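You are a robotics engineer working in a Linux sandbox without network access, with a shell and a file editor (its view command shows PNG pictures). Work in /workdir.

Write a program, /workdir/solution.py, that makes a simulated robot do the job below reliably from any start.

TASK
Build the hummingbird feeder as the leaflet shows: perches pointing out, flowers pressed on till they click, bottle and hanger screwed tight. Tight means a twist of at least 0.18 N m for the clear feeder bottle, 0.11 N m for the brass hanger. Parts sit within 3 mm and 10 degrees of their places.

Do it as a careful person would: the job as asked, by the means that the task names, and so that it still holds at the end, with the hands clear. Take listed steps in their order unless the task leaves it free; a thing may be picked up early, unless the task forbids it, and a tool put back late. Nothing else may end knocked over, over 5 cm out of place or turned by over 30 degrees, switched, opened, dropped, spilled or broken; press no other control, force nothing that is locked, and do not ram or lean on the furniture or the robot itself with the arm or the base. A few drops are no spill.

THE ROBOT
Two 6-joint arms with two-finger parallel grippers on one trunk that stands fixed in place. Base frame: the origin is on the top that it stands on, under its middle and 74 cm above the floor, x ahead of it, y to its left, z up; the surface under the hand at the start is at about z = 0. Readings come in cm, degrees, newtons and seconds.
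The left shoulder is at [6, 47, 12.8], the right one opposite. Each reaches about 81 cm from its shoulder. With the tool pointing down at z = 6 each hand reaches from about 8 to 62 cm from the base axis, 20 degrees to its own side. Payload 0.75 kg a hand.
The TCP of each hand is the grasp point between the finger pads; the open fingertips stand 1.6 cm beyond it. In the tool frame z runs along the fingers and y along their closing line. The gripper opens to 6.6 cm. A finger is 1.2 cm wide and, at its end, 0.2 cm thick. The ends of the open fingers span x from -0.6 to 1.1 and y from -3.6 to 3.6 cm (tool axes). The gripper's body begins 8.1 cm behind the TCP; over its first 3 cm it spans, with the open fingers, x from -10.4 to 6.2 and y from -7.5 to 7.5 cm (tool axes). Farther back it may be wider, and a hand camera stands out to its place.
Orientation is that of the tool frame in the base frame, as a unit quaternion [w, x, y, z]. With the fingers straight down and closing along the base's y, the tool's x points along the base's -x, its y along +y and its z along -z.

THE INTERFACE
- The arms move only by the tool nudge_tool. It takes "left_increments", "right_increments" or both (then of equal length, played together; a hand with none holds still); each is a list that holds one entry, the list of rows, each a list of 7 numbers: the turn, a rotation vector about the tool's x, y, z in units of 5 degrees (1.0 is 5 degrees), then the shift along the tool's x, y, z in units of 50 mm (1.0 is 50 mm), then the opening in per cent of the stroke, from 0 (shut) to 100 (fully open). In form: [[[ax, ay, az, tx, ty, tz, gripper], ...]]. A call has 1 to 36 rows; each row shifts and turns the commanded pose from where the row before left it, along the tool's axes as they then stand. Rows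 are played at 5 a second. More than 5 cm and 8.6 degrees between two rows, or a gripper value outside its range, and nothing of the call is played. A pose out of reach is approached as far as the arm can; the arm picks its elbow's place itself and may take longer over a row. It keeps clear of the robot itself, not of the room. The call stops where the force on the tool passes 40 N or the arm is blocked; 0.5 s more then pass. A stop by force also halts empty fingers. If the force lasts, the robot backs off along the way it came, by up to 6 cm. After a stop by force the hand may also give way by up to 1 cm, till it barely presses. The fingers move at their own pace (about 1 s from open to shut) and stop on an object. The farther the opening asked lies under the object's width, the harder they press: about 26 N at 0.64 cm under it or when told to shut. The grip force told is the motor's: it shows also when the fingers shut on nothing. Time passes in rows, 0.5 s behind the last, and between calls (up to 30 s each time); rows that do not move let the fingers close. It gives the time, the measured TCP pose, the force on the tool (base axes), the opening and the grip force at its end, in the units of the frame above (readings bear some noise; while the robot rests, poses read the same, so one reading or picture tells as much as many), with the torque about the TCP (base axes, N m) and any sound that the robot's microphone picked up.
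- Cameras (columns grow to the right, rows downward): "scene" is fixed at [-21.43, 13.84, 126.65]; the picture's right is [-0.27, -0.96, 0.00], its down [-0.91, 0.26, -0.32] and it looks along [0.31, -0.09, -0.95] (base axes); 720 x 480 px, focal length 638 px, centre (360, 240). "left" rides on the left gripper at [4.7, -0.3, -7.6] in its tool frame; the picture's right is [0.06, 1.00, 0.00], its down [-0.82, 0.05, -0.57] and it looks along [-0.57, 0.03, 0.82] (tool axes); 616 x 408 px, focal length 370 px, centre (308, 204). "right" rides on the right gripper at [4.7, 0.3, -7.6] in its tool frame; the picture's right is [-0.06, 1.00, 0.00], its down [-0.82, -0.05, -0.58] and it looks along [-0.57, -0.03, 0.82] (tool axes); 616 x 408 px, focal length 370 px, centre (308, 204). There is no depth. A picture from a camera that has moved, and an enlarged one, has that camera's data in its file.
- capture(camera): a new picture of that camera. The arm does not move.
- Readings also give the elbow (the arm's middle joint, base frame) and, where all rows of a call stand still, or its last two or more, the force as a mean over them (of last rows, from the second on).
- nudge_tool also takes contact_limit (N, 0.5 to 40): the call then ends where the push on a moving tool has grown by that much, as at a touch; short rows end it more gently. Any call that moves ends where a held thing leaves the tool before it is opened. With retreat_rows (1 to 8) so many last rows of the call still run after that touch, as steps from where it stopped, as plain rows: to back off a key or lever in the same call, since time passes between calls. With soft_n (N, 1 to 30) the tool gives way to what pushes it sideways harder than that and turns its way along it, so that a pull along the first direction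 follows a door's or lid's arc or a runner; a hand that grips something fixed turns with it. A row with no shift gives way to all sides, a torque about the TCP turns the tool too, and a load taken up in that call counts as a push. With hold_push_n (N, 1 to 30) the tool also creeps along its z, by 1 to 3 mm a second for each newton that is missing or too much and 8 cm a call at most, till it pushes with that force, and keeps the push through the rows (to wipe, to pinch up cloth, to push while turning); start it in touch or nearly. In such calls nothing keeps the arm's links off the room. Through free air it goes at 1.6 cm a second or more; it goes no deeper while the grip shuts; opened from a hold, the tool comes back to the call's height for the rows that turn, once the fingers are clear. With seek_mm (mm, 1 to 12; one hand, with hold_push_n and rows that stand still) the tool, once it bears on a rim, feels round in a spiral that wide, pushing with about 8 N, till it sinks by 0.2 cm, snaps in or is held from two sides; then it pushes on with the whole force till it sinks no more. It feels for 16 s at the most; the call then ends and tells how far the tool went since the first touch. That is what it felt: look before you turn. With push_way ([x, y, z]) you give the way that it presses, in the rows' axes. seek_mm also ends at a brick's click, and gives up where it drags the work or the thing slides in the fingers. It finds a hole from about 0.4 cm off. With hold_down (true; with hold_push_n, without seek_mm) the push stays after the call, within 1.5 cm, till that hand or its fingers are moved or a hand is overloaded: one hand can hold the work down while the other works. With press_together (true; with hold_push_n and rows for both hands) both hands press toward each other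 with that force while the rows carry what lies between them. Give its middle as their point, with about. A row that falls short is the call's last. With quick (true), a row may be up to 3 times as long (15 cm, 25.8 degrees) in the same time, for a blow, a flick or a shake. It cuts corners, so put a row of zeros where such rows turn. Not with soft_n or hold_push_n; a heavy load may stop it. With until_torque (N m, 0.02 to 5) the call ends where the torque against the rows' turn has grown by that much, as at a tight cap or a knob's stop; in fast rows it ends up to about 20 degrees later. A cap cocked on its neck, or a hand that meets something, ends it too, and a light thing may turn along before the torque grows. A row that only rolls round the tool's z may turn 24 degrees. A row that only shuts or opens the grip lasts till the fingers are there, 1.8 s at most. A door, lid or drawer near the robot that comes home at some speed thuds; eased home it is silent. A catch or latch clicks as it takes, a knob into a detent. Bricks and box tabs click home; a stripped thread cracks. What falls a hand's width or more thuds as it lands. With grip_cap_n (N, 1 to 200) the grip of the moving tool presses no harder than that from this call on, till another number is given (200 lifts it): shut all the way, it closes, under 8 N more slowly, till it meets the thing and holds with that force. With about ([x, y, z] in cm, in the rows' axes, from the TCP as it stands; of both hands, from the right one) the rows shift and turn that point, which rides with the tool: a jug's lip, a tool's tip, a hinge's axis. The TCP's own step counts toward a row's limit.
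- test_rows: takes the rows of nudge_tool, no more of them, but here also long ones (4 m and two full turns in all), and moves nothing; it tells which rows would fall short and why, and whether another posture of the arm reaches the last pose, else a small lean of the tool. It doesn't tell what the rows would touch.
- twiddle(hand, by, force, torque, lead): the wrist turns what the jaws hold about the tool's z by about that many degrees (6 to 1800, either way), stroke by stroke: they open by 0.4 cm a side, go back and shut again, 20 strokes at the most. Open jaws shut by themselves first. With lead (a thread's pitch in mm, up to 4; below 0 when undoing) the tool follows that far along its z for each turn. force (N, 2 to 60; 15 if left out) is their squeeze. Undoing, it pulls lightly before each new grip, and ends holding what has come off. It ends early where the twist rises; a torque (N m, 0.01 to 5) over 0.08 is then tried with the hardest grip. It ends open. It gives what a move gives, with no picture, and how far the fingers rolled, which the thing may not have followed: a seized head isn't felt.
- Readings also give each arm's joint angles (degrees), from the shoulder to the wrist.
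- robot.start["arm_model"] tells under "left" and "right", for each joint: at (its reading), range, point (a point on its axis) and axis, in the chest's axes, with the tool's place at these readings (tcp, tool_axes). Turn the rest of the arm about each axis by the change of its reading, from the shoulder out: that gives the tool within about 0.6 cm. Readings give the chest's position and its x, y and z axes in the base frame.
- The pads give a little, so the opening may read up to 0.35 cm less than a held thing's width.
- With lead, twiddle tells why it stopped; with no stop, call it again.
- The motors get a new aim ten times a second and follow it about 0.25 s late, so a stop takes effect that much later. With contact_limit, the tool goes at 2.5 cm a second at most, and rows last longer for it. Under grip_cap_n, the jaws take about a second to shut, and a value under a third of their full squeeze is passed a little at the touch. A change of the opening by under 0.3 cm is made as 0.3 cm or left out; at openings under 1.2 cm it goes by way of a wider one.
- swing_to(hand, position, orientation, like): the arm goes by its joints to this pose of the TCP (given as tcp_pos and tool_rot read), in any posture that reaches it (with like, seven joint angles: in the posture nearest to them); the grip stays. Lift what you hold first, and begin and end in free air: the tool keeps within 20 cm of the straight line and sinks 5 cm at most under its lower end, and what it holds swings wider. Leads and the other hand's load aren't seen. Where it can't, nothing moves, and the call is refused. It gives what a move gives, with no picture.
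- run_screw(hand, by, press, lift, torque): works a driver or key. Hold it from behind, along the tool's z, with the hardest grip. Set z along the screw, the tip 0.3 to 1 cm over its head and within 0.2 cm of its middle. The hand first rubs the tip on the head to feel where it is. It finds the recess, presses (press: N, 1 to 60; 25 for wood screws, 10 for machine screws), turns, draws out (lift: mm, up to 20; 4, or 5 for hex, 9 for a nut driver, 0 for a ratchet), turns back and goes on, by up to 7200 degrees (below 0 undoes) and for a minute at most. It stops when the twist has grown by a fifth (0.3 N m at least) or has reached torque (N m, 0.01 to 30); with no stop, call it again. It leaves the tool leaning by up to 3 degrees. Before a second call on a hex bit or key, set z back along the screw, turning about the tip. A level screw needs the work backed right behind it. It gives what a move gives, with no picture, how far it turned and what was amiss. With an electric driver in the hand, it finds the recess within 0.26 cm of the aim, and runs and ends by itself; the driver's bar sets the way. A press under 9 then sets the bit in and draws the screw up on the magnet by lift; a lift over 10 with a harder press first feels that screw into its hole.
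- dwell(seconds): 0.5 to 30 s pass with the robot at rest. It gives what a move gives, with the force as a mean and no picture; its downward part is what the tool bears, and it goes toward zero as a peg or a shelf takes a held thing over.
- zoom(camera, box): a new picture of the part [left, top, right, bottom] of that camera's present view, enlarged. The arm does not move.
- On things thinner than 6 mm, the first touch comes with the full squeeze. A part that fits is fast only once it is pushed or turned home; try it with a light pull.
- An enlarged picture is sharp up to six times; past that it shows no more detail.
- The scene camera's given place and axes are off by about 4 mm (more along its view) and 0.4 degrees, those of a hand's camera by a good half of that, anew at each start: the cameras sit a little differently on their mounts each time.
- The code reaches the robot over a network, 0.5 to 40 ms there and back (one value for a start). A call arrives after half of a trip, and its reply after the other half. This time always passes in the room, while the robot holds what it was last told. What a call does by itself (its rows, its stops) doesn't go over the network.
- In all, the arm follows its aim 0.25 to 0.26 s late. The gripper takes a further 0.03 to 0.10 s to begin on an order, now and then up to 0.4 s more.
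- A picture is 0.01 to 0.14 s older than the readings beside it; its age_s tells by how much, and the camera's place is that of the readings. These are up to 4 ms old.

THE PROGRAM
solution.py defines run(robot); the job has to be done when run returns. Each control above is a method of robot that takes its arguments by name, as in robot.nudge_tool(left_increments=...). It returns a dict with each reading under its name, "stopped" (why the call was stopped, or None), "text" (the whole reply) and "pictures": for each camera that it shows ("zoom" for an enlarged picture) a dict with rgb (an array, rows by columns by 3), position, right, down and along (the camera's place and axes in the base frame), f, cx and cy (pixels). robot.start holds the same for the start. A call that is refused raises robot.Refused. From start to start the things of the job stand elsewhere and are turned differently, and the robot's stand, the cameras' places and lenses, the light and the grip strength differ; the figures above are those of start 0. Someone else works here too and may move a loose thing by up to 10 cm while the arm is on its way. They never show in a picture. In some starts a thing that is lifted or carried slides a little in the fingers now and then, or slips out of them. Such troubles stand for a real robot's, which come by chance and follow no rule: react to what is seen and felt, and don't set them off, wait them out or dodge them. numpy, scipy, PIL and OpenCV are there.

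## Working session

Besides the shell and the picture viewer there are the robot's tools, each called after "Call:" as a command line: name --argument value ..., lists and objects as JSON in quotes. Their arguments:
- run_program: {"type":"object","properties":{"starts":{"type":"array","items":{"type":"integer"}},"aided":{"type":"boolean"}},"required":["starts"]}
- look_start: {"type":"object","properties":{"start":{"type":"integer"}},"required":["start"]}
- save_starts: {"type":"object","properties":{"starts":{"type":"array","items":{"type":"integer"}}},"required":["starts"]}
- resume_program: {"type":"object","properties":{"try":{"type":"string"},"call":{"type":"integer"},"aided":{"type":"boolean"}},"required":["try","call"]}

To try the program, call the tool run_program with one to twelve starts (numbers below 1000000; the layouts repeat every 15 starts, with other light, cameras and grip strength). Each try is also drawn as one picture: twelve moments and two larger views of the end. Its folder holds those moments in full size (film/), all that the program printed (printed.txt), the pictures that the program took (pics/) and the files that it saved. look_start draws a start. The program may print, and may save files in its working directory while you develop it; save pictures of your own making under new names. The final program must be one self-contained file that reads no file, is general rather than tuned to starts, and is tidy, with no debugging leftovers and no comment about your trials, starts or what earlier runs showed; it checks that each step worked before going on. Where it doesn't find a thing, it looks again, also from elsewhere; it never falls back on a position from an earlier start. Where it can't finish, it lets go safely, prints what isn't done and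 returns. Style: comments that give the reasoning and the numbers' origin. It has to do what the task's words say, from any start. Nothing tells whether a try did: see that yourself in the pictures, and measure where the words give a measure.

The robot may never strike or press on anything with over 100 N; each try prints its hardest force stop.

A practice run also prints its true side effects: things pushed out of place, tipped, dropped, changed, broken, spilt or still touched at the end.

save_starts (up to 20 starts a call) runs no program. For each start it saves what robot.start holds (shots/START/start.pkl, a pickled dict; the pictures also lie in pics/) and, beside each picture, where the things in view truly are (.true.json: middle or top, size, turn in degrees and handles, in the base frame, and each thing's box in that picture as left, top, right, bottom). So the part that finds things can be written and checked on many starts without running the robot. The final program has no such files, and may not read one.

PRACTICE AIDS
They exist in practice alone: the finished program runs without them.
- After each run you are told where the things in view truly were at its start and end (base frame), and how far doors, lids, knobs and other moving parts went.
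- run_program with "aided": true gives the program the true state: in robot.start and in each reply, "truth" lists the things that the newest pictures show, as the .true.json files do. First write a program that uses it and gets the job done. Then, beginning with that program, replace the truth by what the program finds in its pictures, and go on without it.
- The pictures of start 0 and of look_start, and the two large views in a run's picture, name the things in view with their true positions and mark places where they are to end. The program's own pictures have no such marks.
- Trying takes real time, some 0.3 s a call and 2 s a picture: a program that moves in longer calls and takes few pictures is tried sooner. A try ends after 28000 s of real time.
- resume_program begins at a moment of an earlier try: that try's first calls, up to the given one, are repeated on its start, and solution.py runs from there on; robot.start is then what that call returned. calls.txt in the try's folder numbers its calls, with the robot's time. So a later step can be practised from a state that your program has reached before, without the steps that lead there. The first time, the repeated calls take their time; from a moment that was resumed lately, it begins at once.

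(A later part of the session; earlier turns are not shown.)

```bash
cd /workdir; cat src/i_job.py dev/trace.py dev/mk.sh dev/tr.sh
```

```text
# ----------------------------------------------------------------------------
# The job, in the leaflet's order.
# ----------------------------------------------------------------------------

BOTTLE_Z = DECK_Z + 0.4  # on the gasket
MODEL["feeder"] = MODEL["base"] + [Solid(solid.points + BOTTLE_Z * EZ, solid.colour) for solid in MODEL["bottle"]]

# Each part's seats on the base, and the height of the tip that it goes over.
# The leaflet draws each flower with a petal 18 degrees off its peg's line.
SEATS = dict(perch=([upright(*PEG_R * heading(k * FIFTH)[:2], TAB_Z, k * FIFTH) for k in range(5)], PEG_Z),
             flower=([upright(*NIPPLE_R * heading(k * FIFTH)[:2], DECK_Z, 18 * DEG) for k in range(5)], NIPPLE_Z),
             gasket=([upright(0, 0, DECK_Z)], NECK_Z), bottle=([upright(0, 0, BOTTLE_Z)], NECK_Z),
             cup=([upright(0, 0, BOTTLE_Z + LID_Z + 0.1)], BOTTLE_Z + STUD_Z),
             hanger=([upright(0, 0, BOTTLE_Z + LID_Z + 2.1)], BOTTLE_Z + STUD_Z))

# The twist to reach (N m; the task's figure times 1.6, plus the wrist's friction), the
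# push (N) that keeps the feeder from turning on the table meanwhile, and a stroke's turn.
SCREWS = dict(bottle=(0.32, 18, 300 * DEG), hanger=(0.2, 13, 180 * DEG))


class Builder(Worker):
    def free_seats(self, kind):
        return [seat for seat in SEATS[kind][0] if all(
            thing.kind != kind or norm(thing.frame[:2, 3] - seat[:2, 3]) > 1 for thing in self.room.built)]

    def seat_efforts(self, arm, kind, grip, base):
        """For each free seat, the effort and the pose of its handiest turn."""
        points, posts, out = hand_points(GRIPS[kind].opening), self.room.posts(base=base), []
        for seat in self.free_seats(kind):
            # With the camera over the base's middle, a picture shows the part and its seat together.
            outward = seat[:3, 3] * (1, 1, 0) / max(norm(seat[:2, 3]), 1)
            out.append(min(((self.effort(arm, base @ turned @ grip, points, posts, 52.5)
                             + 1.5 * (norm(outward) - turned[:3, 0] @ outward), turned)
                            for turned in turns_of(kind, seat)), key=lambda option: option[0]))
        return out

    def choose(self, kind):
        """The easiest arm, part, grip and seat; or None, after making the base or a part handier."""
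        room, points, takes, plans = self.room, hand_points(GRIPS[kind].opening), [], []
        things = [thing for thing in room.loose if thing.kind == kind]
        user = min(self.arms, key=lambda arm: norm(room.base.frame[:3, 3] - arm.shoulder))
        for arm, (rank, pitch) in product(self.arms, enumerate(GRIPS[kind].pitches)):
            grip = grip_pose(kind, pitch)
            effort, thing, frame = min(((self.effort(arm, frame @ grip, points, room.posts(thing)), thing, frame)
                                        for thing in things for frame in turns_of(kind, thing.frame)),
                                       key=lambda option: option[0])
            if effort < np.inf:
                takes.append((effort + 0.6 * rank, arm, grip))
                plans += [(takes[-1][0] + more + 2 * (arm is not self.busy), arm, thing, frame, grip, seat)
                          for more, seat in self.seat_efforts(arm, kind, grip, room.base.frame) if more < np.inf]
        if plans:
            _, arm, thing, thing.frame, grip, seat = min(plans, key=lambda plan: plan[0])
            return arm, thing, grip, seat
        if takes and len(SEATS[kind][0]) > 1:
            _, arm, grip = min(takes, key=lambda take: take[0])
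            here = flat(room.base.frame)
            gains = {turn: sum(1 / (3 + effort) for effort, _ in
                               self.seat_efforts(arm, kind, grip, here @ upright(0, 0, 0, turn * DEG))) * (1 - abs(turn) / 900)
                     for turn in range(-150, 151, 15)}
            if max(gains.values()) > 0:
                return self.shift_base(here @ upright(0, 0, 0, max(gains, key=gains.get) * DEG))
        return self.shift(things[0], user)

    def see_both(self, arm, seat):
        """One picture of the held part and the base. Returns how far (cm) the part is beside its seat."""
        view = arm.look()
        place = self.see_load(arm, view)
        if not self.see_base(view, held=[(arm.load.kind, place)]):
            raise Trouble("the base is no longer where it was")
        return norm(offset(self.room.base.frame @ seat, place)[:2])

    def enter(self, arm, seat):
        """Lines the held part up by sight and starts it over its peg. Returns the hand's pose at the seat."""
        def goal():
            return flat(self.room.base.frame, self.room.base.frame[2, 3]) @ seat @ inv(arm.load.frame)

        kind = arm.load.kind
        entry = SEATS[kind][1] - seat[2, 3]
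        self.travel(arm, raised(goal(), entry + 2.5))
        self.see_both(arm, seat)
        for _ in range(3):
            # The parts go on with 0.13 cm of error and no more; the arm repeats to about 0.06 cm.
            for allowed in (0.07, 0.09, 0.11, 0.13):
                if not arm.approach(raised(goal(), entry + 0.35), 0.06):
                    raise Trouble(f"the {kind} met something above its seat")
                if self.see_both(arm, seat) < allowed:
                    break
            home = arm.goal.copy()
            home[2, 3] = goal()[2, 3]
            # Half a centimetre on, a part that has missed bears about 10 N and lags behind.
            if arm.lean(0, raised(home, entry - 0.55)) and arm.hand[2, 3] - arm.goal[2, 3] < 0.3:
                return home
            arm.relax()
            self.move(arm, raised(arm.hand, 1.2), pace=1)
            self.see_both(arm, seat)
        raise Trouble(f"the {kind} will not go on")

    def press(self, arm, home):
        """Presses a flower till it clicks: at about 12 N; past 20 N it slides in the fingers."""
        for push, stops in ((4, [home]), (10, []), (15, []), (20, [])):
            arm.lean(push, *stops)
            if "heard" in arm.reply["text"]:
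                return True
        return False

    def twist(self, arm):
        """The torque (N m) with which the last joint's spring drives a screw in."""
        return STIFFNESS[5] * wrap(arm.joints - arm.inverse(arm.aim))[5]

    def screw(self, arm, seat):
        """Turns the held part home in strokes, till the twist is reached."""
        kind, room = arm.load.kind, self.room
        wanted, push, stroke = SCREWS[kind]
        held = grip_pose(kind, 0)
        for _ in range(12):
            arm.lean(6)
            turned, room_left = 0.0, min(stroke, arm.joints[5] - arm.range[0, 5] - 5 * DEG)
            while turned < room_left - DEG and self.twist(arm) < wanted:
                snug = self.twist(arm) > 0.11
                if snug and arm.push < push:
                    arm.lean(push)
                angle = min(3 * DEG if snug else 20 * DEG, room_left - turned)
                turned += angle
                if not arm.roll(angle):
                    raise Trouble(f"the {kind} can't be turned")
            tight, frame = self.twist(arm) >= wanted, arm.hand @ inv(held)
            arm.relax()
            if tight:
                return
            arm.grip(GRIPS[kind].opening)
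            most = arm.range[1, 5] - 8 * DEG - arm.joints[5]
            back = most if kind == "bottle" else np.pi * (most // np.pi)
            arm.roll(-back)
            view = arm.look()
            fit = locate(view, kind, flat(frame, frame[2, 3]), (0.2, 0.2, 0.3, 0.3, 0.3, 10 if kind == "hanger" else 0.01))
            self.see_base(view, 0.4, held=[(kind, fit.place)])
            goal = flat(arm.hand @ inv(held), frame[2, 3])
            goal[:2, 3] = fit.place[:2, 3]
            arm.approach(goal @ held, 0.1, 2)
            self.close(arm, kind)
        raise Trouble(f"the {kind} does not get tight")

    def add(self, kind):
        """Fetches one part and builds it in."""
        room = self.room
        if not any(thing.kind == kind for thing in room.loose):
            self.search(kind, room.base.frame[:3, 3])
            if not any(thing.kind == kind for thing in room.loose):
                raise Trouble(f"no {kind} is to be found")
        plan = self.choose(kind)
        if plan is None:
            return
        arm, thing, grip, seat = plan
        self.take(arm, thing, grip)
        self.see_load(arm, arm.look())
        home = self.enter(arm, seat)
        if kind == "flower":
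            if not self.press(arm, home):
                raise Trouble("the flower did not click")
        elif kind in SCREWS:
            self.screw(arm, seat)
        else:
            arm.lean(0 if kind == "gasket" else 4, raised(home, 0.1 * (kind == "gasket")), pace=0.5)
        self.let_go(arm)
        view = arm.look()
        fit = locate(view, kind, room.base.frame @ seat, (0.2, 0.2, 0.3, 1, 1, 5 if LOOKS[kind][4] else 0.01))
        self.see_base(view, held=[(kind, fit.place)])
        room.built.append(Thing(kind, seat))

    def recover(self):
        arm = self.busy
        if arm and arm.load:
            raise Trouble("holding")
        if arm:
            arm.grip(STROKE)
            arm.go(raised(arm.hand, 4))

    def build(self):
        self.get_bearings()
        for kind in SEATS:
            if kind in ("perch", "gasket"):
                group = [thing.frame[:3, 3] for thing in self.room.loose if (thing.kind in ("perch", "flower")) == (kind == "perch")]
                self.make_room(min(self.arms, key=lambda arm: norm(np.mean(group, axis=0) - arm.shoulder)))
            troubles = 0
            while self.free_seats(kind):
                try:
                    self.add(kind)
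                except Trouble as trouble:
                    print(trouble)
                    troubles += 1
                    if troubles > 3:
                        raise
                    self.recover()
        self.park(self.busy)


def run(robot):
    Builder(robot).build()

# ---- dev tracing (not part of the final program)
import pickle,time,traceback
np.set_printoptions(precision=2, suppress=True, linewidth=200)
LOG=[];TXT=[]
def say(*a): TXT.append('%d %s'%(LOG[-1]['n'],' '.join(str(x) for x in a)))
class Spy:
    def __init__(s,r): s.r=r;s.start=r.start;s.Refused=r.Refused;s.n=0;LOG.append(dict(n=0,call='start',kw={},r=r.start))
    def __getattr__(s,name):
        def f(**kw):
            s.n+=1;out=getattr(s.r,name)(**kw)
            LOG.append(dict(n=s.n,call=name,kw=kw,r=out))
            if name!='capture' and (out['stopped'] or 'heard' in out['text'] or 'out of reach' in out['text'] or 'short' in out['text']): say('   !!',out['stopped'],ext(out)[:300])
            return out
        return f
def ext(r): return ' | '.join(l for l in r['text'].split('\n') if not l.startswith(('left_','right_','chest','time','left joints','right joints')))
def o6(a,b): return offset(a,b)*[10,10,10,57.3,57.3,57.3]
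DEPTH=[0]
_locate=locate
def locate(view,kind,frame,spread,others=(),*a,**k):
    f=_locate(view,kind,frame,spread,others,*a,**k)
    if not DEPTH[0]:
        say('      fit',kind,'q%.2f'%f.quality,o6(frame,f.place).round(1))
        LOG[view.n].setdefault('fits',[]).append((kind,f.frame,[(n,inv(view.camera)@p) for n,p in others],inv(view.camera)@frame,spread,f.quality))
    return f
_find=find
def find(views,kind):
    DEPTH[0]+=1
    try: out=_find(views,kind)
    finally: DEPTH[0]-=1
    say('   find',kind,' '.join('(%.1f %.1f q%.2f)'%(*f.place[:2,3],f.quality) for f in out));return out
_cal=calibrate
def calibrate(S,b):
    out=_cal(S,b);say('calib',out[1].round(1),out[0][:2,3],[(a.slip/DEG).round(1) for a in {s[0].side:s[0] for s in S}.values()]);return out
def wrapm(cls,name,pre=None,post=None):
    f=getattr(cls,name)
    def g(self,*a,**k):
        if pre: pre(self,*a,**k)
        out=f(self,*a,**k)
        if post: post(self,out,*a,**k)
        return out
    setattr(cls,name,g)
def st(A):
    r=A.reply;k=A.side+'_';return 'p%s e%s F%s w%.2f'%(A.hand[:3,3].round(1),((A.hand[:3,3]-A.goal[:3,3])*10).round(1),np.array(r.get(k+'mean force',r[k+'ft_force'])),A.width)
def _look(A,v):
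    v.n=len(LOG)-1;LOG[-1].update(state=dict(slip=A.slip.copy(),mount=A.mount.copy(),gain=A.gain.copy(),width=A.width))
wrapm(Arm,'look',post=_look)
wrapm(Arm,'approach',pre=lambda A,*a,**k:setattr(A,'n0',len(LOG)),post=lambda A,o,*a,**k:say('    approach x%d'%(len(LOG)-A.n0),st(A)))
wrapm(Arm,'lean',post=lambda A,o,p,*a,**k:say('    lean',p,st(A)))
wrapm(Arm,'grip',post=lambda A,o,p,*a,**k:say('    grip',p,'w',A.width,A.reply[A.side+'_grasp_force']))
wrapm(Arm,'roll',post=lambda A,o,p,*a,**k:say('    roll %.0f tw %.3f M %.2f'%(p/DEG,STIFFNESS[5]*wrap(A.joints-A.inverse(A.aim))[5],A.reply[A.side+'_moment'][2]),st(A)))
wrapm(Worker,'travel',post=lambda s,o,A,g:say('   travel',A.side,st(A),'yaw %.0f'%(A.split(g)[5]/DEG)))
wrapm(Worker,'take',pre=lambda s,A,t,g:say(' TAKE',t.kind,A.side,t.frame[:2,3],'pitch %.0f'%(np.arcsin(g[2,0])/DEG)))
wrapm(Worker,'shift',pre=lambda s,t,*a:say('SHIFT',t.kind))
wrapm(Worker,'shift_base',pre=lambda s,g:say('SHIFT BASE',o6(flat(s.room.base.frame),g),g[:2,3]))
wrapm(Worker,'search',pre=lambda s,*a:say('SEARCH',*a))
wrapm(Worker,'see_load',post=lambda s,o,A,v:say('     load vs taken',o6(A.taken,A.load.frame).round(1)))
wrapm(Builder,'see_both',post=lambda s,o,*a:say('     miss %.2f'%o))
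wrapm(Builder,'add',pre=lambda s,k:say('ADD',k,'cpu %.0f'%time.process_time()))
wrapm(Builder,'recover',pre=lambda s,*a:say('RECOVER'))
_print=print
def print(*a): say('PRINT',*a);_print(LOG[-1]['n'],*a)
_run=run
def run(robot):
    try: _run(Spy(robot))
    except Exception: say(traceback.format_exc());_print(traceback.format_exc()[-500:])
    finally:
        say('END cpu %.0f'%time.process_time());open('trace.txt','w').write('\n'.join(TXT)+'\n')
        for e in LOG[1:]:
            for p in e['r'].get('pictures',{}).values(): p['rgb']=cv2.imencode('.png',p['rgb'])[1]
        pickle.dump(LOG,open('log.pkl','wb'))
#!/bin/sh
# dev build (with tracing): dev/mk.sh [extra.py]; final build: dev/mk.sh final
cd /workdir
if [ "$1" = final ]; then cat src/[a-z]_*.py > solution.py; else cat src/[a-z]_*.py "$@" dev/trace.py > solution.py; fi
python3 -c "import solution"
#!/bin/sh
# dev/tr.sh RUN FROM TO : trace lines of calls FROM..TO
awk -v a=$2 -v b=$3 '($1+0>=a && $1+0<=b)' /workdir/runs/$1*/trace.txt | sed 's/  */ /g; s/\[ /[/g' | cut -c1-${4:-170}
```

```bash
cd /workdir; ls runs | tail -5; dev/tr.sh 020 45 125 150
```

```text
018_start0
019_start0
019_start13
019_start8
020_start0
45 fit base q0.92 [2.7 -1.9 2.5 0.4 -0.1 4.2]
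45 fit base q0.91 [0. 0. -0. -0. -0. -0.]
45 calib [1. 1.8 1.4 2.1 1.2 1.5 2.3 1.6 1.4 1. 1.6 2.5 1.4 2. ] [18.22 4.2 ] [array([1. , 0. , -0.1, -0.5, -2.1, -0.8]), array([1.5, 0. , 0.2, -1.4, 
45 find perch (19.4 22.3 q0.98) (26.2 23.0 q0.94) (20.9 31.4 q0.92) (20.9 38.3 q0.88) (27.8 32.0 q0.86)
45 find flower (11.3 30.9 q0.81) (4.2 21.8 q0.78) (4.4 16.2 q0.76) (-1.9 32.2 q0.70) (2.0 27.6 q0.66)
45 find gasket (3.8 -14.2 q0.90)
45 find bottle (18.7 -15.4 q0.95)
45 find cup (17.4 -24.2 q0.98)
45 find hanger (4.3 -30.2 q0.87)
45 ADD perch cpu 28
45 TAKE perch left [20.86 31.41] pitch 10
46 travel right p[29.8 -47. 30.2] e[-2.2 -0.2 1.6] F[-4.3 -0.1 -6.3] w6.60 yaw -0
47 travel left p[21.1 30.9 7.3] e[1.7 -0.2 0.5] F[0.3 -1.5 3.6] w3.60 yaw -83
48 fit perch q0.79 [-0.6 0.4 -0.1 0. 0. 0.2]
50 approach x1 p[21. 31. 2.3] e[-0. 0.2 0.4] F[0.9 -0.5 4.5] w3.60
51 grip 0 w 1.49 26.0
53 fit perch q0.64 [-0.1 -0.1 0.2 0.2 -0.5 -0.4]
53 fit perch q0.64 [-0.3 -0.1 0.6 0.3 -0.2 -0.4]
53 load vs taken [-0.1 -0.1 0.2 0.2 -0.5 -0.4]
54 travel left p[23.7 9.5 6.8] e[-1.3 -1. -1.3] F[-6.3 8.3 -0.7] w1.49 yaw 44
55 fit perch q0.65 [0.1 0.1 0. 0. -0.1 -0.6]
55 fit perch q0.66 [0. 0.1 0.2 0.1 -0.1 -0.6]
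55 load vs taken [0.1 0.1 0. 0. -0.1 -0.6]
55 fit base q0.94 [-0.3 -0.1 0. -0. 0. 0.2]
55 miss 0.13
58 approach x3 p[23.8 9.6 4.9] e[0.1 -0.1 0.2] F[0.4 -0.2 4. ] w1.49
59 fit perch q0.67 [0.1 0.1 0. -0.1 -0.2 -0.8]
59 fit perch q0.70 [0.1 0.1 0.1 -0.2 -0.2 -0.8]
59 load vs taken [0.1 0.1 0. -0.1 -0.2 -0.8]
59 fit base q0.93 [0.8 -0.1 -0.1 -0. 0. -0.1]
59 miss 0.03
60 lean 0 p[23.7 9.5 3.9] e[-0.7 -0.4 -0. ] F[0.1 -1.7 3.8] w1.49
61 lean 4 p[23.8 9.5 3.1] e[-0.2 -1. 0.5] F[1.92 -3.44 10.88] w1.49
63 grip 3.6 w 3.6 0.1
65 fit perch q0.61 [-0.4 -1.6 -2.5 0.1 0.4 -0.4]
65 fit base q0.89 [-0.8 0.3 0.1 -0. -0. -0.3]
65 ADD perch cpu 30
65 TAKE perch left [26.17 23.02] pitch 10
66 travel left p[26.2 22.5 7.4] e[0.6 -0.2 1.2] F[5.9 -9.1 -2. ] w3.60 yaw -98
67 fit perch q0.89 [-0.7 0.1 0.3 0. -0. 0.3]
69 approach x1 p[26.1 22.6 2.3] e[-0.2 0.3 0.2] F[0.4 -0.7 3.2] w3.60
70 grip 0 w 1.49 25.9
72 fit perch q0.70 [0.1 -0.2 0.2 0.2 -0.3 -0.2]
72 fit perch q0.73 [-0. -0.2 0.6 0.4 -0.1 -0.1]
72 load vs taken [0.1 -0.2 0.2 0.2 -0.3 -0.2]
73 travel left p[14.9 11.3 6.9] e[1.1 1.6 -0.5] F[-1.6 7.7 0.3] w1.49 yaw -244
74 fit perch q0.44 [0.4 0.2 0. -0.3 0.3 -0.5]
74 fit perch q0.49 [3.9 -0.1 -3.4 0. 4.7 -0.3]
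74 load vs taken [0.4 0.2 0. -0.3 0.3 -0.5]
74 fit base q0.96 [-0.3 0.5 0.4 -0. -0. -0. ]
74 miss 0.25
77 approach x3 p[14.9 11.1 4.8] e[0.1 -0.3 -0.6] F[1.1 -1.8 3.7] w1.49
78 fit perch q0.49 [0.3 0.2 0.1 -0.3 -0. -0.7]
78 fit perch q0.46 [6.2 -0.1 -12.5 0. -8.6 -0.3]
78 load vs taken [0.3 0.2 0.1 -0.3 -0. -0.7]
78 fit base q0.94 [0.2 -0.3 0.3 -0. -0. 0. ]
78 miss 0.03
79 lean 0 p[14.8 11.1 3.9] e[-0.4 -0. -0.2] F[0.7 -1.8 3.8] w1.49
80 lean 4 p[14.8 11.1 3.1] e[-0.7 0.2 0.4] F[-0.94 0.46 11.05] w1.49
82 grip 3.6 w 3.6 0.0
84 fit perch q0.78 [1.1 0.5 -2.5 0.1 1. -0.1]
84 fit base q0.88 [0.2 0.2 0.3 0. -0. 0.2]
84 ADD perch cpu 31
84 TAKE perch left [19.4 22.33] pitch -10
85 travel left p[19.3 22.2 7.6] e[0. -0.3 2.2] F[4.9 -7.7 -1.4] w3.60 yaw -128
86 fit perch q0.90 [-0.8 0.4 0.3 -0. -0. -0. ]
88 approach x1 p[19.5 22.3 2.4] e[0.5 0.6 -0.1] F[0.8 -1.9 4.6] w3.60
89 grip 0 w 1.49 26.1
91 fit perch q0.81 [0.5 0.1 0. -0.1 -0.1 0.1]
91 fit perch q0.82 [0.7 0.1 -0.1 -0.2 -0.2 -0.1]
91 load vs taken [0.5 0.1 0. -0.1 -0.1 0.1]
92 travel left p[10.6 3.2 6.6] e[-2.7 0.9 -3.1] F[-1.9 10.6 -0.9] w1.49 yaw -172
93 fit perch q0.71 [0.6 0. 0. -0.1 -0.1 0.4]
93 fit perch q0.71 [0.7 0. -0.1 -0.1 -0.1 0.4]
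93 load vs taken [0.6 0. 0. -0.1 -0.1 0.4]
93 fit base q0.93 [-1. 0.4 -0.1 -0. 0. -0.4]
93 miss 0.28
96 approach x3 p[10.8 3.1 4.8] e[-0.5 0.2 0.1] F[0.3 -1.1 4.8] w1.49
97 fit perch q0.68 [0.6 0.1 0. -0.1 -0.2 0.3]
97 fit perch q0.75 [0.7 0.1 -0.1 -0. -0.3 0.2]
97 load vs taken [0.6 0.1 0. -0.1 -0.2 0.3]
97 fit base q0.98 [0.9 -0.4 0.1 -0. -0. 0.2]
97 miss 0.06
98 lean 0 p[10.8 3. 4.3] e[-0.9 -1.3 4.4] F[-1.2 4.9 10.6] w1.49
101 fit perch q0.74 [0.6 0.1 0.1 0. -0.2 0.2]
101 fit perch q0.72 [0.6 0.1 0. 0. -0.2 0.3]
101 load vs taken [0.6 0.1 0.1 0. -0.2 0.2]
101 fit base q0.98 [-0.5 1.1 0.3 0. 0. 0.5]
101 miss 0.04
105 approach x4 p[10.8 2.9 4.8] e[0.2 -0.8 0.3] F[0.4 -2.3 3.8] w1.49
106 fit perch q0.70 [0.6 0.1 0. -0. -0.1 0.2]
106 fit perch q0.70 [0.7 0.1 -0.1 0. -0.2 0.2]
106 load vs taken [0.6 0.1 0. -0. -0.1 0.2]
106 fit base q0.99 [0.1 -0.1 0.2 0. 0. -0. ]
106 miss 0.11
110 approach x4 p[10.8 3.1 4.7] e[-0.5 0.6 -0.6] F[0.5 -1.3 3.8] w1.49
111 fit perch q0.71 [0.5 0.1 0.1 -0. -0.1 -0.1]
111 fit perch q0.69 [0.5 0.1 0.2 -0.1 -0.1 -0.1]
111 load vs taken [0.5 0.1 0.1 -0. -0.1 -0.1]
111 fit base q0.98 [0.1 0.5 -0.1 -0. -0. 0. ]
111 miss 0.07
112 lean 0 p[10.7 3.1 3.8] e[-0.7 1. -0.1] F[1.3 -2. 4.1] w1.49
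113 lean 4 p[10.8 3.1 3. ] e[-0.6 0.7 0.7] F[1.08 -3.93 12.81] w1.49
115 grip 3.6 w 3.6 0.0
117 fit perch q0.70 [0.5 -0.8 0.2 0.1 0.3 -0.4]
117 fit base q0.94 [0.5 -0.2 0. 0. 0. -0.6]
117 ADD perch cpu 32
117 TAKE perch left [20.92 38.26] pitch -10
118 travel left p[21. 38. 7.6] e[0.9 -2.1 1.8] F[6.4 -2.8 0.4] w3.60 yaw -118
119 fit perch q0.81 [-1. -0.4 0.4 -0. -0. 0.5]
121 approach x1 p[20.9 38.2 2.2] e[-0.2 -0.6 -1.7] F[0.7 -0.3 4.7] w3.60
122 grip 0 w 1.49 25.7
124 fit perch q0.79 [1.1 -0. 0.1 0. 0.2 -0.2]
124 fit perch q0.79 [1.2 -0. 0. 0. 0.2 -0.2]
124 load vs taken [1.1 -0. 0.1 0. 0.2 -0.2]
125 travel left p[24.7 0.9 6.9] e[1.4 3. 0.1] F[-3.4 11.5 -1.6] w1.49 yaw -28
```

```bash
cd /workdir; dev/tr.sh 020 165 260 150
```

```text
166 fit perch q0.61 [0.5 -0.9 -2.7 0.1 1. 0.2]
166 fit base q0.91 [0.4 0.2 -0.1 -0. -0. -0.1]
166 ADD flower cpu 34
166 TAKE flower left [1.96 27.62] pitch 10
167 travel left p[2.1 27. 7.5] e[2.8 -1. 3.7] F[-1. -7.5 -1.6] w4.40 yaw -102
168 fit flower q0.75 [-1.1 -0.2 0.1 0. -0. -2. ]
170 approach x1 p[1.8 27.2 2. ] e[0. -0.5 -1.4] F[0.8 -1.6 4.8] w4.40
171 grip 0 w 2.42 26.1
173 fit flower q0.56 [1. 0.2 0. -0.1 0.2 -0.6]
173 fit flower q0.60 [1.4 0.2 -0.4 -0.1 -0.9 -0.7]
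173 load vs taken [1. 0.2 0. -0.1 0.2 -0.6]
174 travel left p[21.2 7.5 7.5] e[-4.5 -1.6 -2.1] F[-4.5 8.1 -0.5] w2.45 yaw 62
175 fit flower q0.47 [-2.5 0.2 -0. -0.1 -1. 0.2]
175 fit flower q0.56 [-1.7 0. 0.7 0. -5.6 -0.9]
175 load vs taken [-2.5 0.2 -0. -0.1 -1. 0.2]
175 fit base q0.87 [0.2 -0.2 0.4 -0.1 -0. 0.3]
175 miss 0.77
179 approach x4 p[21.8 8. 5.7] e[-0.6 -0.3 1. ] F[0.8 -1.1 4.4] w2.45
180 fit flower q0.45 [-2.5 0.2 -0. -0.1 -1. 0.2]
180 fit flower q0.56 [-1.3 0. 0.7 0. -6.9 -1. ]
180 load vs taken [-2.5 0.2 -0. -0.1 -1. 0.2]
180 fit base q0.97 [0.4 -0.3 -0. 0. -0. 0.5]
180 miss 0.05
181 lean 0 p[21.9 7.8 5.3] e[0.3 -2.4 6.7] F[2.3 -1.6 16. ] w2.45
184 fit flower q0.45 [-2.5 0.2 -0. -0.1 -1. 0.2]
184 fit flower q0.58 [-1.2 0. 0.6 0. -7.3 -1. ]
184 load vs taken [0. 0. 0. 0. 0. 0.]
184 fit base q0.91 [-1.9 0.7 -0.2 0. -0. -0.2]
184 miss 0.13
185 approach x1 p[21.9 8. 5.4] e[0.3 0.4 0.8] F[1.3 -1.9 3.7] w2.45
186 fit flower q0.53 [0. -0. -0. 0. -0.1 -0.6]
186 fit flower q0.55 [0.1 -0. 0.2 0.1 -0.8 -0.7]
186 load vs taken [0. -0. -0. 0. -0.1 -0.6]
186 fit base q0.87 [-0.3 -0.1 -0.2 0. 0. 0.3]
186 miss 0.08
190 approach x4 p[21.8 8. 5.4] e[-0.3 0.1 0.4] F[1.5 -1.8 3.8] w2.45
191 fit flower q0.55 [0. -0. -0. 0. -0.1 -0.6]
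191 fit flower q0.58 [0.1 -0. 0.2 0.1 -0.5 -0.7]
191 load vs taken [0. -0. -0. 0. -0.1 -0.6]
191 fit base q0.90 [0.2 0.2 0.1 0. -0. -0.1]
191 miss 0.02
192 lean 0 p[21.8 8. 4.5] e[-0.6 0. -0.3] F[1.5 -1.5 3.6] w2.45
193 lean 4 p[21.8 8. 4.2] e[-0.3 -0.5 1.9] F[1.2 -2.03 11.46] w2.45
194 !! None heard: snap
194 lean 10 p[21.8 8. 4.1] e[-0.4 -0.2 1.1] F[0.2 -1.53 14.14] w2.45
196 grip 4.4 w 4.46 0.1
198 fit flower q0.72 [-0.1 -0.2 1.8 0. -0. -1.3]
198 fit base q0.86 [0.4 -0.3 0.6 -0. 0. -0.4]
198 ADD flower cpu 38
198 TAKE flower left [11.3 30.89] pitch 10
199 travel left p[11.7 30.4 7.4] e[2.8 0.5 2.5] F[2.8 -7.2 -1.7] w4.46 yaw -77
200 fit flower q0.76 [0.5 1.3 0.1 0. -0. -3.9]
202 approach x1 p[11.5 30.5 2. ] e[-0.6 0.8 -1.7] F[0.5 -0.8 5. ] w4.46
203 grip 0 w 2.42 26.2
205 fit flower q0.59 [0.8 -0. -0. -0. 0. -0. ]
205 fit flower q0.61 [1.1 0. -0.6 -0. -1. -0.1]
205 load vs taken [0.8 -0. -0. -0. 0. -0. ]
206 travel left p[15.6 8.6 7.6] e[-2.9 1.1 -1.7] F[-0.9 8.7 -0.1] w2.42 yaw -226
207 fit flower q0.60 [0.6 -0. 0.1 0. 0. 0.3]
207 fit flower q0.63 [0.9 -0. 0.4 0. -1.2 0.3]
207 load vs taken [0.6 -0. 0.1 0. 0. 0.3]
207 fit base q0.90 [-0.1 0.2 0.5 0. 0. 0.1]
207 miss 0.30
209 approach x2 p[15.9 8.4 5.6] e[0.1 -0.2 0.4] F[0. -1.1 4.8] w2.42
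210 fit flower q0.56 [0.6 -0. 0.1 0. 0.1 0.2]
210 fit flower q0.60 [0.9 -0. 0.4 0.1 -1.1 0.2]
210 load vs taken [0.6 -0. 0.1 0. 0.1 0.2]
210 fit base q0.94 [0. -0.1 0.4 0. 0. 0.1]
210 miss 0.03
211 lean 0 p[16. 8.3 5. ] e[0.9 -1.6 3.2] F[0.5 -2.6 10.4] w2.42
214 fit flower q0.47 [0.7 0.1 0.2 -0. -0.1 0.3]
214 fit flower q0.56 [1.2 0. 0.8 -0.1 -2.6 0.1]
214 load vs taken [0.7 0.1 0.2 -0. -0.1 0.3]
214 fit base q0.90 [-0.4 0.2 0.6 -0. -0. -0.2]
214 miss 0.16
216 approach x2 p[15.9 8.4 5.5] e[0.3 0.3 -0.7] F[-0.1 -1.6 4.3] w2.42
217 fit flower q0.46 [0.7 0.1 0.2 -0.1 -0. 0.2]
217 fit flower q0.55 [1.2 0.1 0.8 -0.1 -2.9 0.2]
217 load vs taken [0.7 0.1 0.2 -0.1 -0. 0.2]
217 fit base q0.91 [0. -0. 0.1 0. 0. 0.2]
217 miss 0.04
218 lean 0 p[15.9 8.4 4.6] e[0.2 -0.6 -0.1] F[1. -0.7 4.4] w2.42
219 lean 4 p[15.9 8.3 4.3] e[0.2 -1.1 1.5] F[-0.08 2.46 9.4 ] w2.42
220 lean 10 p[15.9 8.3 4.3] e[0.2 -1. 1.3] F[0.56 -0.16 11.93] w2.42
221 !! None heard: snap
221 lean 15 p[15.9 8.3 4.2] e[0.3 -0.8 0.4] F[0.72 0.98 15.76] w2.42
223 grip 4.4 w 4.43 0.0
225 fit flower q0.75 [-0.4 -0. 1.2 0. -0.1 -0.7]
225 fit base q0.85 [-0.2 0. 0.9 -0. -0. -0.5]
225 ADD flower cpu 40
225 TAKE flower left [-1.94 32.21] pitch 0
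226 travel left p[-1.6 31.9 7.5] e[3.8 0.8 3.2] F[-2.6 -5.8 1.4] w4.43 yaw -97
227 fit flower q0.78 [-1.3 -0.1 -0. -0. -0. 0.2]
229 approach x1 p[-2. 32. 2.1] e[0.1 0.3 -0.9] F[0.2 -2.1 4.4] w4.43
230 grip 0 w 2.42 26.0
232 fit flower q0.71 [0.8 -0. -0.1 0.1 -0.6 -0.2]
232 fit flower q0.74 [1.3 -0. -0.8 0.1 -1.2 -0.2]
232 load vs taken [0.8 -0. -0.1 0.1 -0.6 -0.2]
233 travel left p[12.8 3. 7.1] e[-5.7 -3.1 -7.6] F[-2. 11.2 -1. ] w2.42 yaw -154
234 fit flower q0.78 [0.8 -0.1 -0. 0.1 -0.4 -0.1]
234 fit flower q0.76 [1.1 -0.1 -0.3 0.1 -1. -0.2]
234 load vs taken [0.8 -0.1 -0. 0.1 -0.4 -0.1]
234 fit base q0.98 [-1.4 0.4 0.1 0. 0. 0.1]
234 miss 0.60
238 approach x4 p[13.2 3.2 5.6] e[-1.7 0.6 -0.3] F[-0.5 -1.4 4.1] w2.42
239 fit flower q0.77 [0.8 -0.1 0. 0.1 -0.5 0.1]
239 fit flower q0.76 [0.9 -0.1 -0.1 0.1 -1. 0. ]
239 load vs taken [0.8 -0.1 0. 0.1 -0.5 0.1]
239 fit base q0.85 [1.2 -0.1 0.2 -0. 0. 0.2]
239 miss 0.12
243 approach x4 p[13.3 3.3 5.7] e[-0.3 0.5 -0. ] F[0.2 -1.7 4.7] w2.42
244 fit flower q0.74 [0.8 -0.1 0. 0.1 -0.4 -0. ]
244 fit flower q0.74 [1. -0.1 -0.1 0.1 -1.1 -0. ]
244 load vs taken [0.8 -0.1 0. 0.1 -0.4 -0. ]
244 fit base q0.87 [0.1 0.2 -0.4 0. -0. 0.2]
244 miss 0.08
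245 lean 0 p[13.3 3.2 5.1] e[-1. -0.8 4.2] F[-0.1 -3.1 15.1] w2.42
248 fit flower q0.77 [0.8 -0.1 -0. 0.1 -0.4 0. ]
248 fit flower q0.78 [0.9 -0.1 -0.2 0.1 -0.8 -0. ]
248 load vs taken [0.8 -0.1 -0. 0.1 -0.4 0. ]
248 fit base q0.89 [-0.1 -0.1 0.5 0. 0. -0.1]
248 miss 0.10
250 approach x2 p[13.4 3.3 5.7] e[-0.1 0.3 -0. ] F[0.4 -2.3 3.2] w2.42
251 fit flower q0.76 [0.8 -0.1 0. 0.1 -0.4 0.1]
251 fit flower q0.76 [0.9 -0.1 -0.1 0.1 -0.7 0.1]
251 load vs taken [0.8 -0.1 0. 0.1 -0.4 0.1]
251 fit base q0.84 [0.1 0.5 -0.4 0. -0. 0.1]
251 miss 0.09
254 approach x3 p[13.3 3.2 5.6] e[-0.5 -0.1 -0.1] F[0.2 -2.2 3.5] w2.42
255 fit flower q0.78 [0.8 -0.1 0. 0.1 -0.4 0.1]
255 fit flower q0.78 [0.9 -0.1 -0.1 0.1 -0.8 0.1]
255 load vs taken [0.8 -0.1 0. 0.1 -0.4 0.1]
255 fit base q0.83 [-0.4 -0.4 -0.4 0. -0. 0.3]
255 miss 0.09
259 approach x4 p[13.4 3.2 5.6] e[-0.1 0.5 -0.3] F[0.8 -2.6 2.8] w2.42
260 fit flower q0.78 [0.8 -0.1 0. 0.1 -0.4 0.1]
260 fit flower q0.78 [0.9 -0.1 -0.1 0.1 -0.7 0.2]
260 load vs taken [0.8 -0.1 0. 0.1 -0.4 0.1]
260 fit base q0.85 [0.1 0. -0.3 0. -0. -0.1]
260 miss 0.07
```

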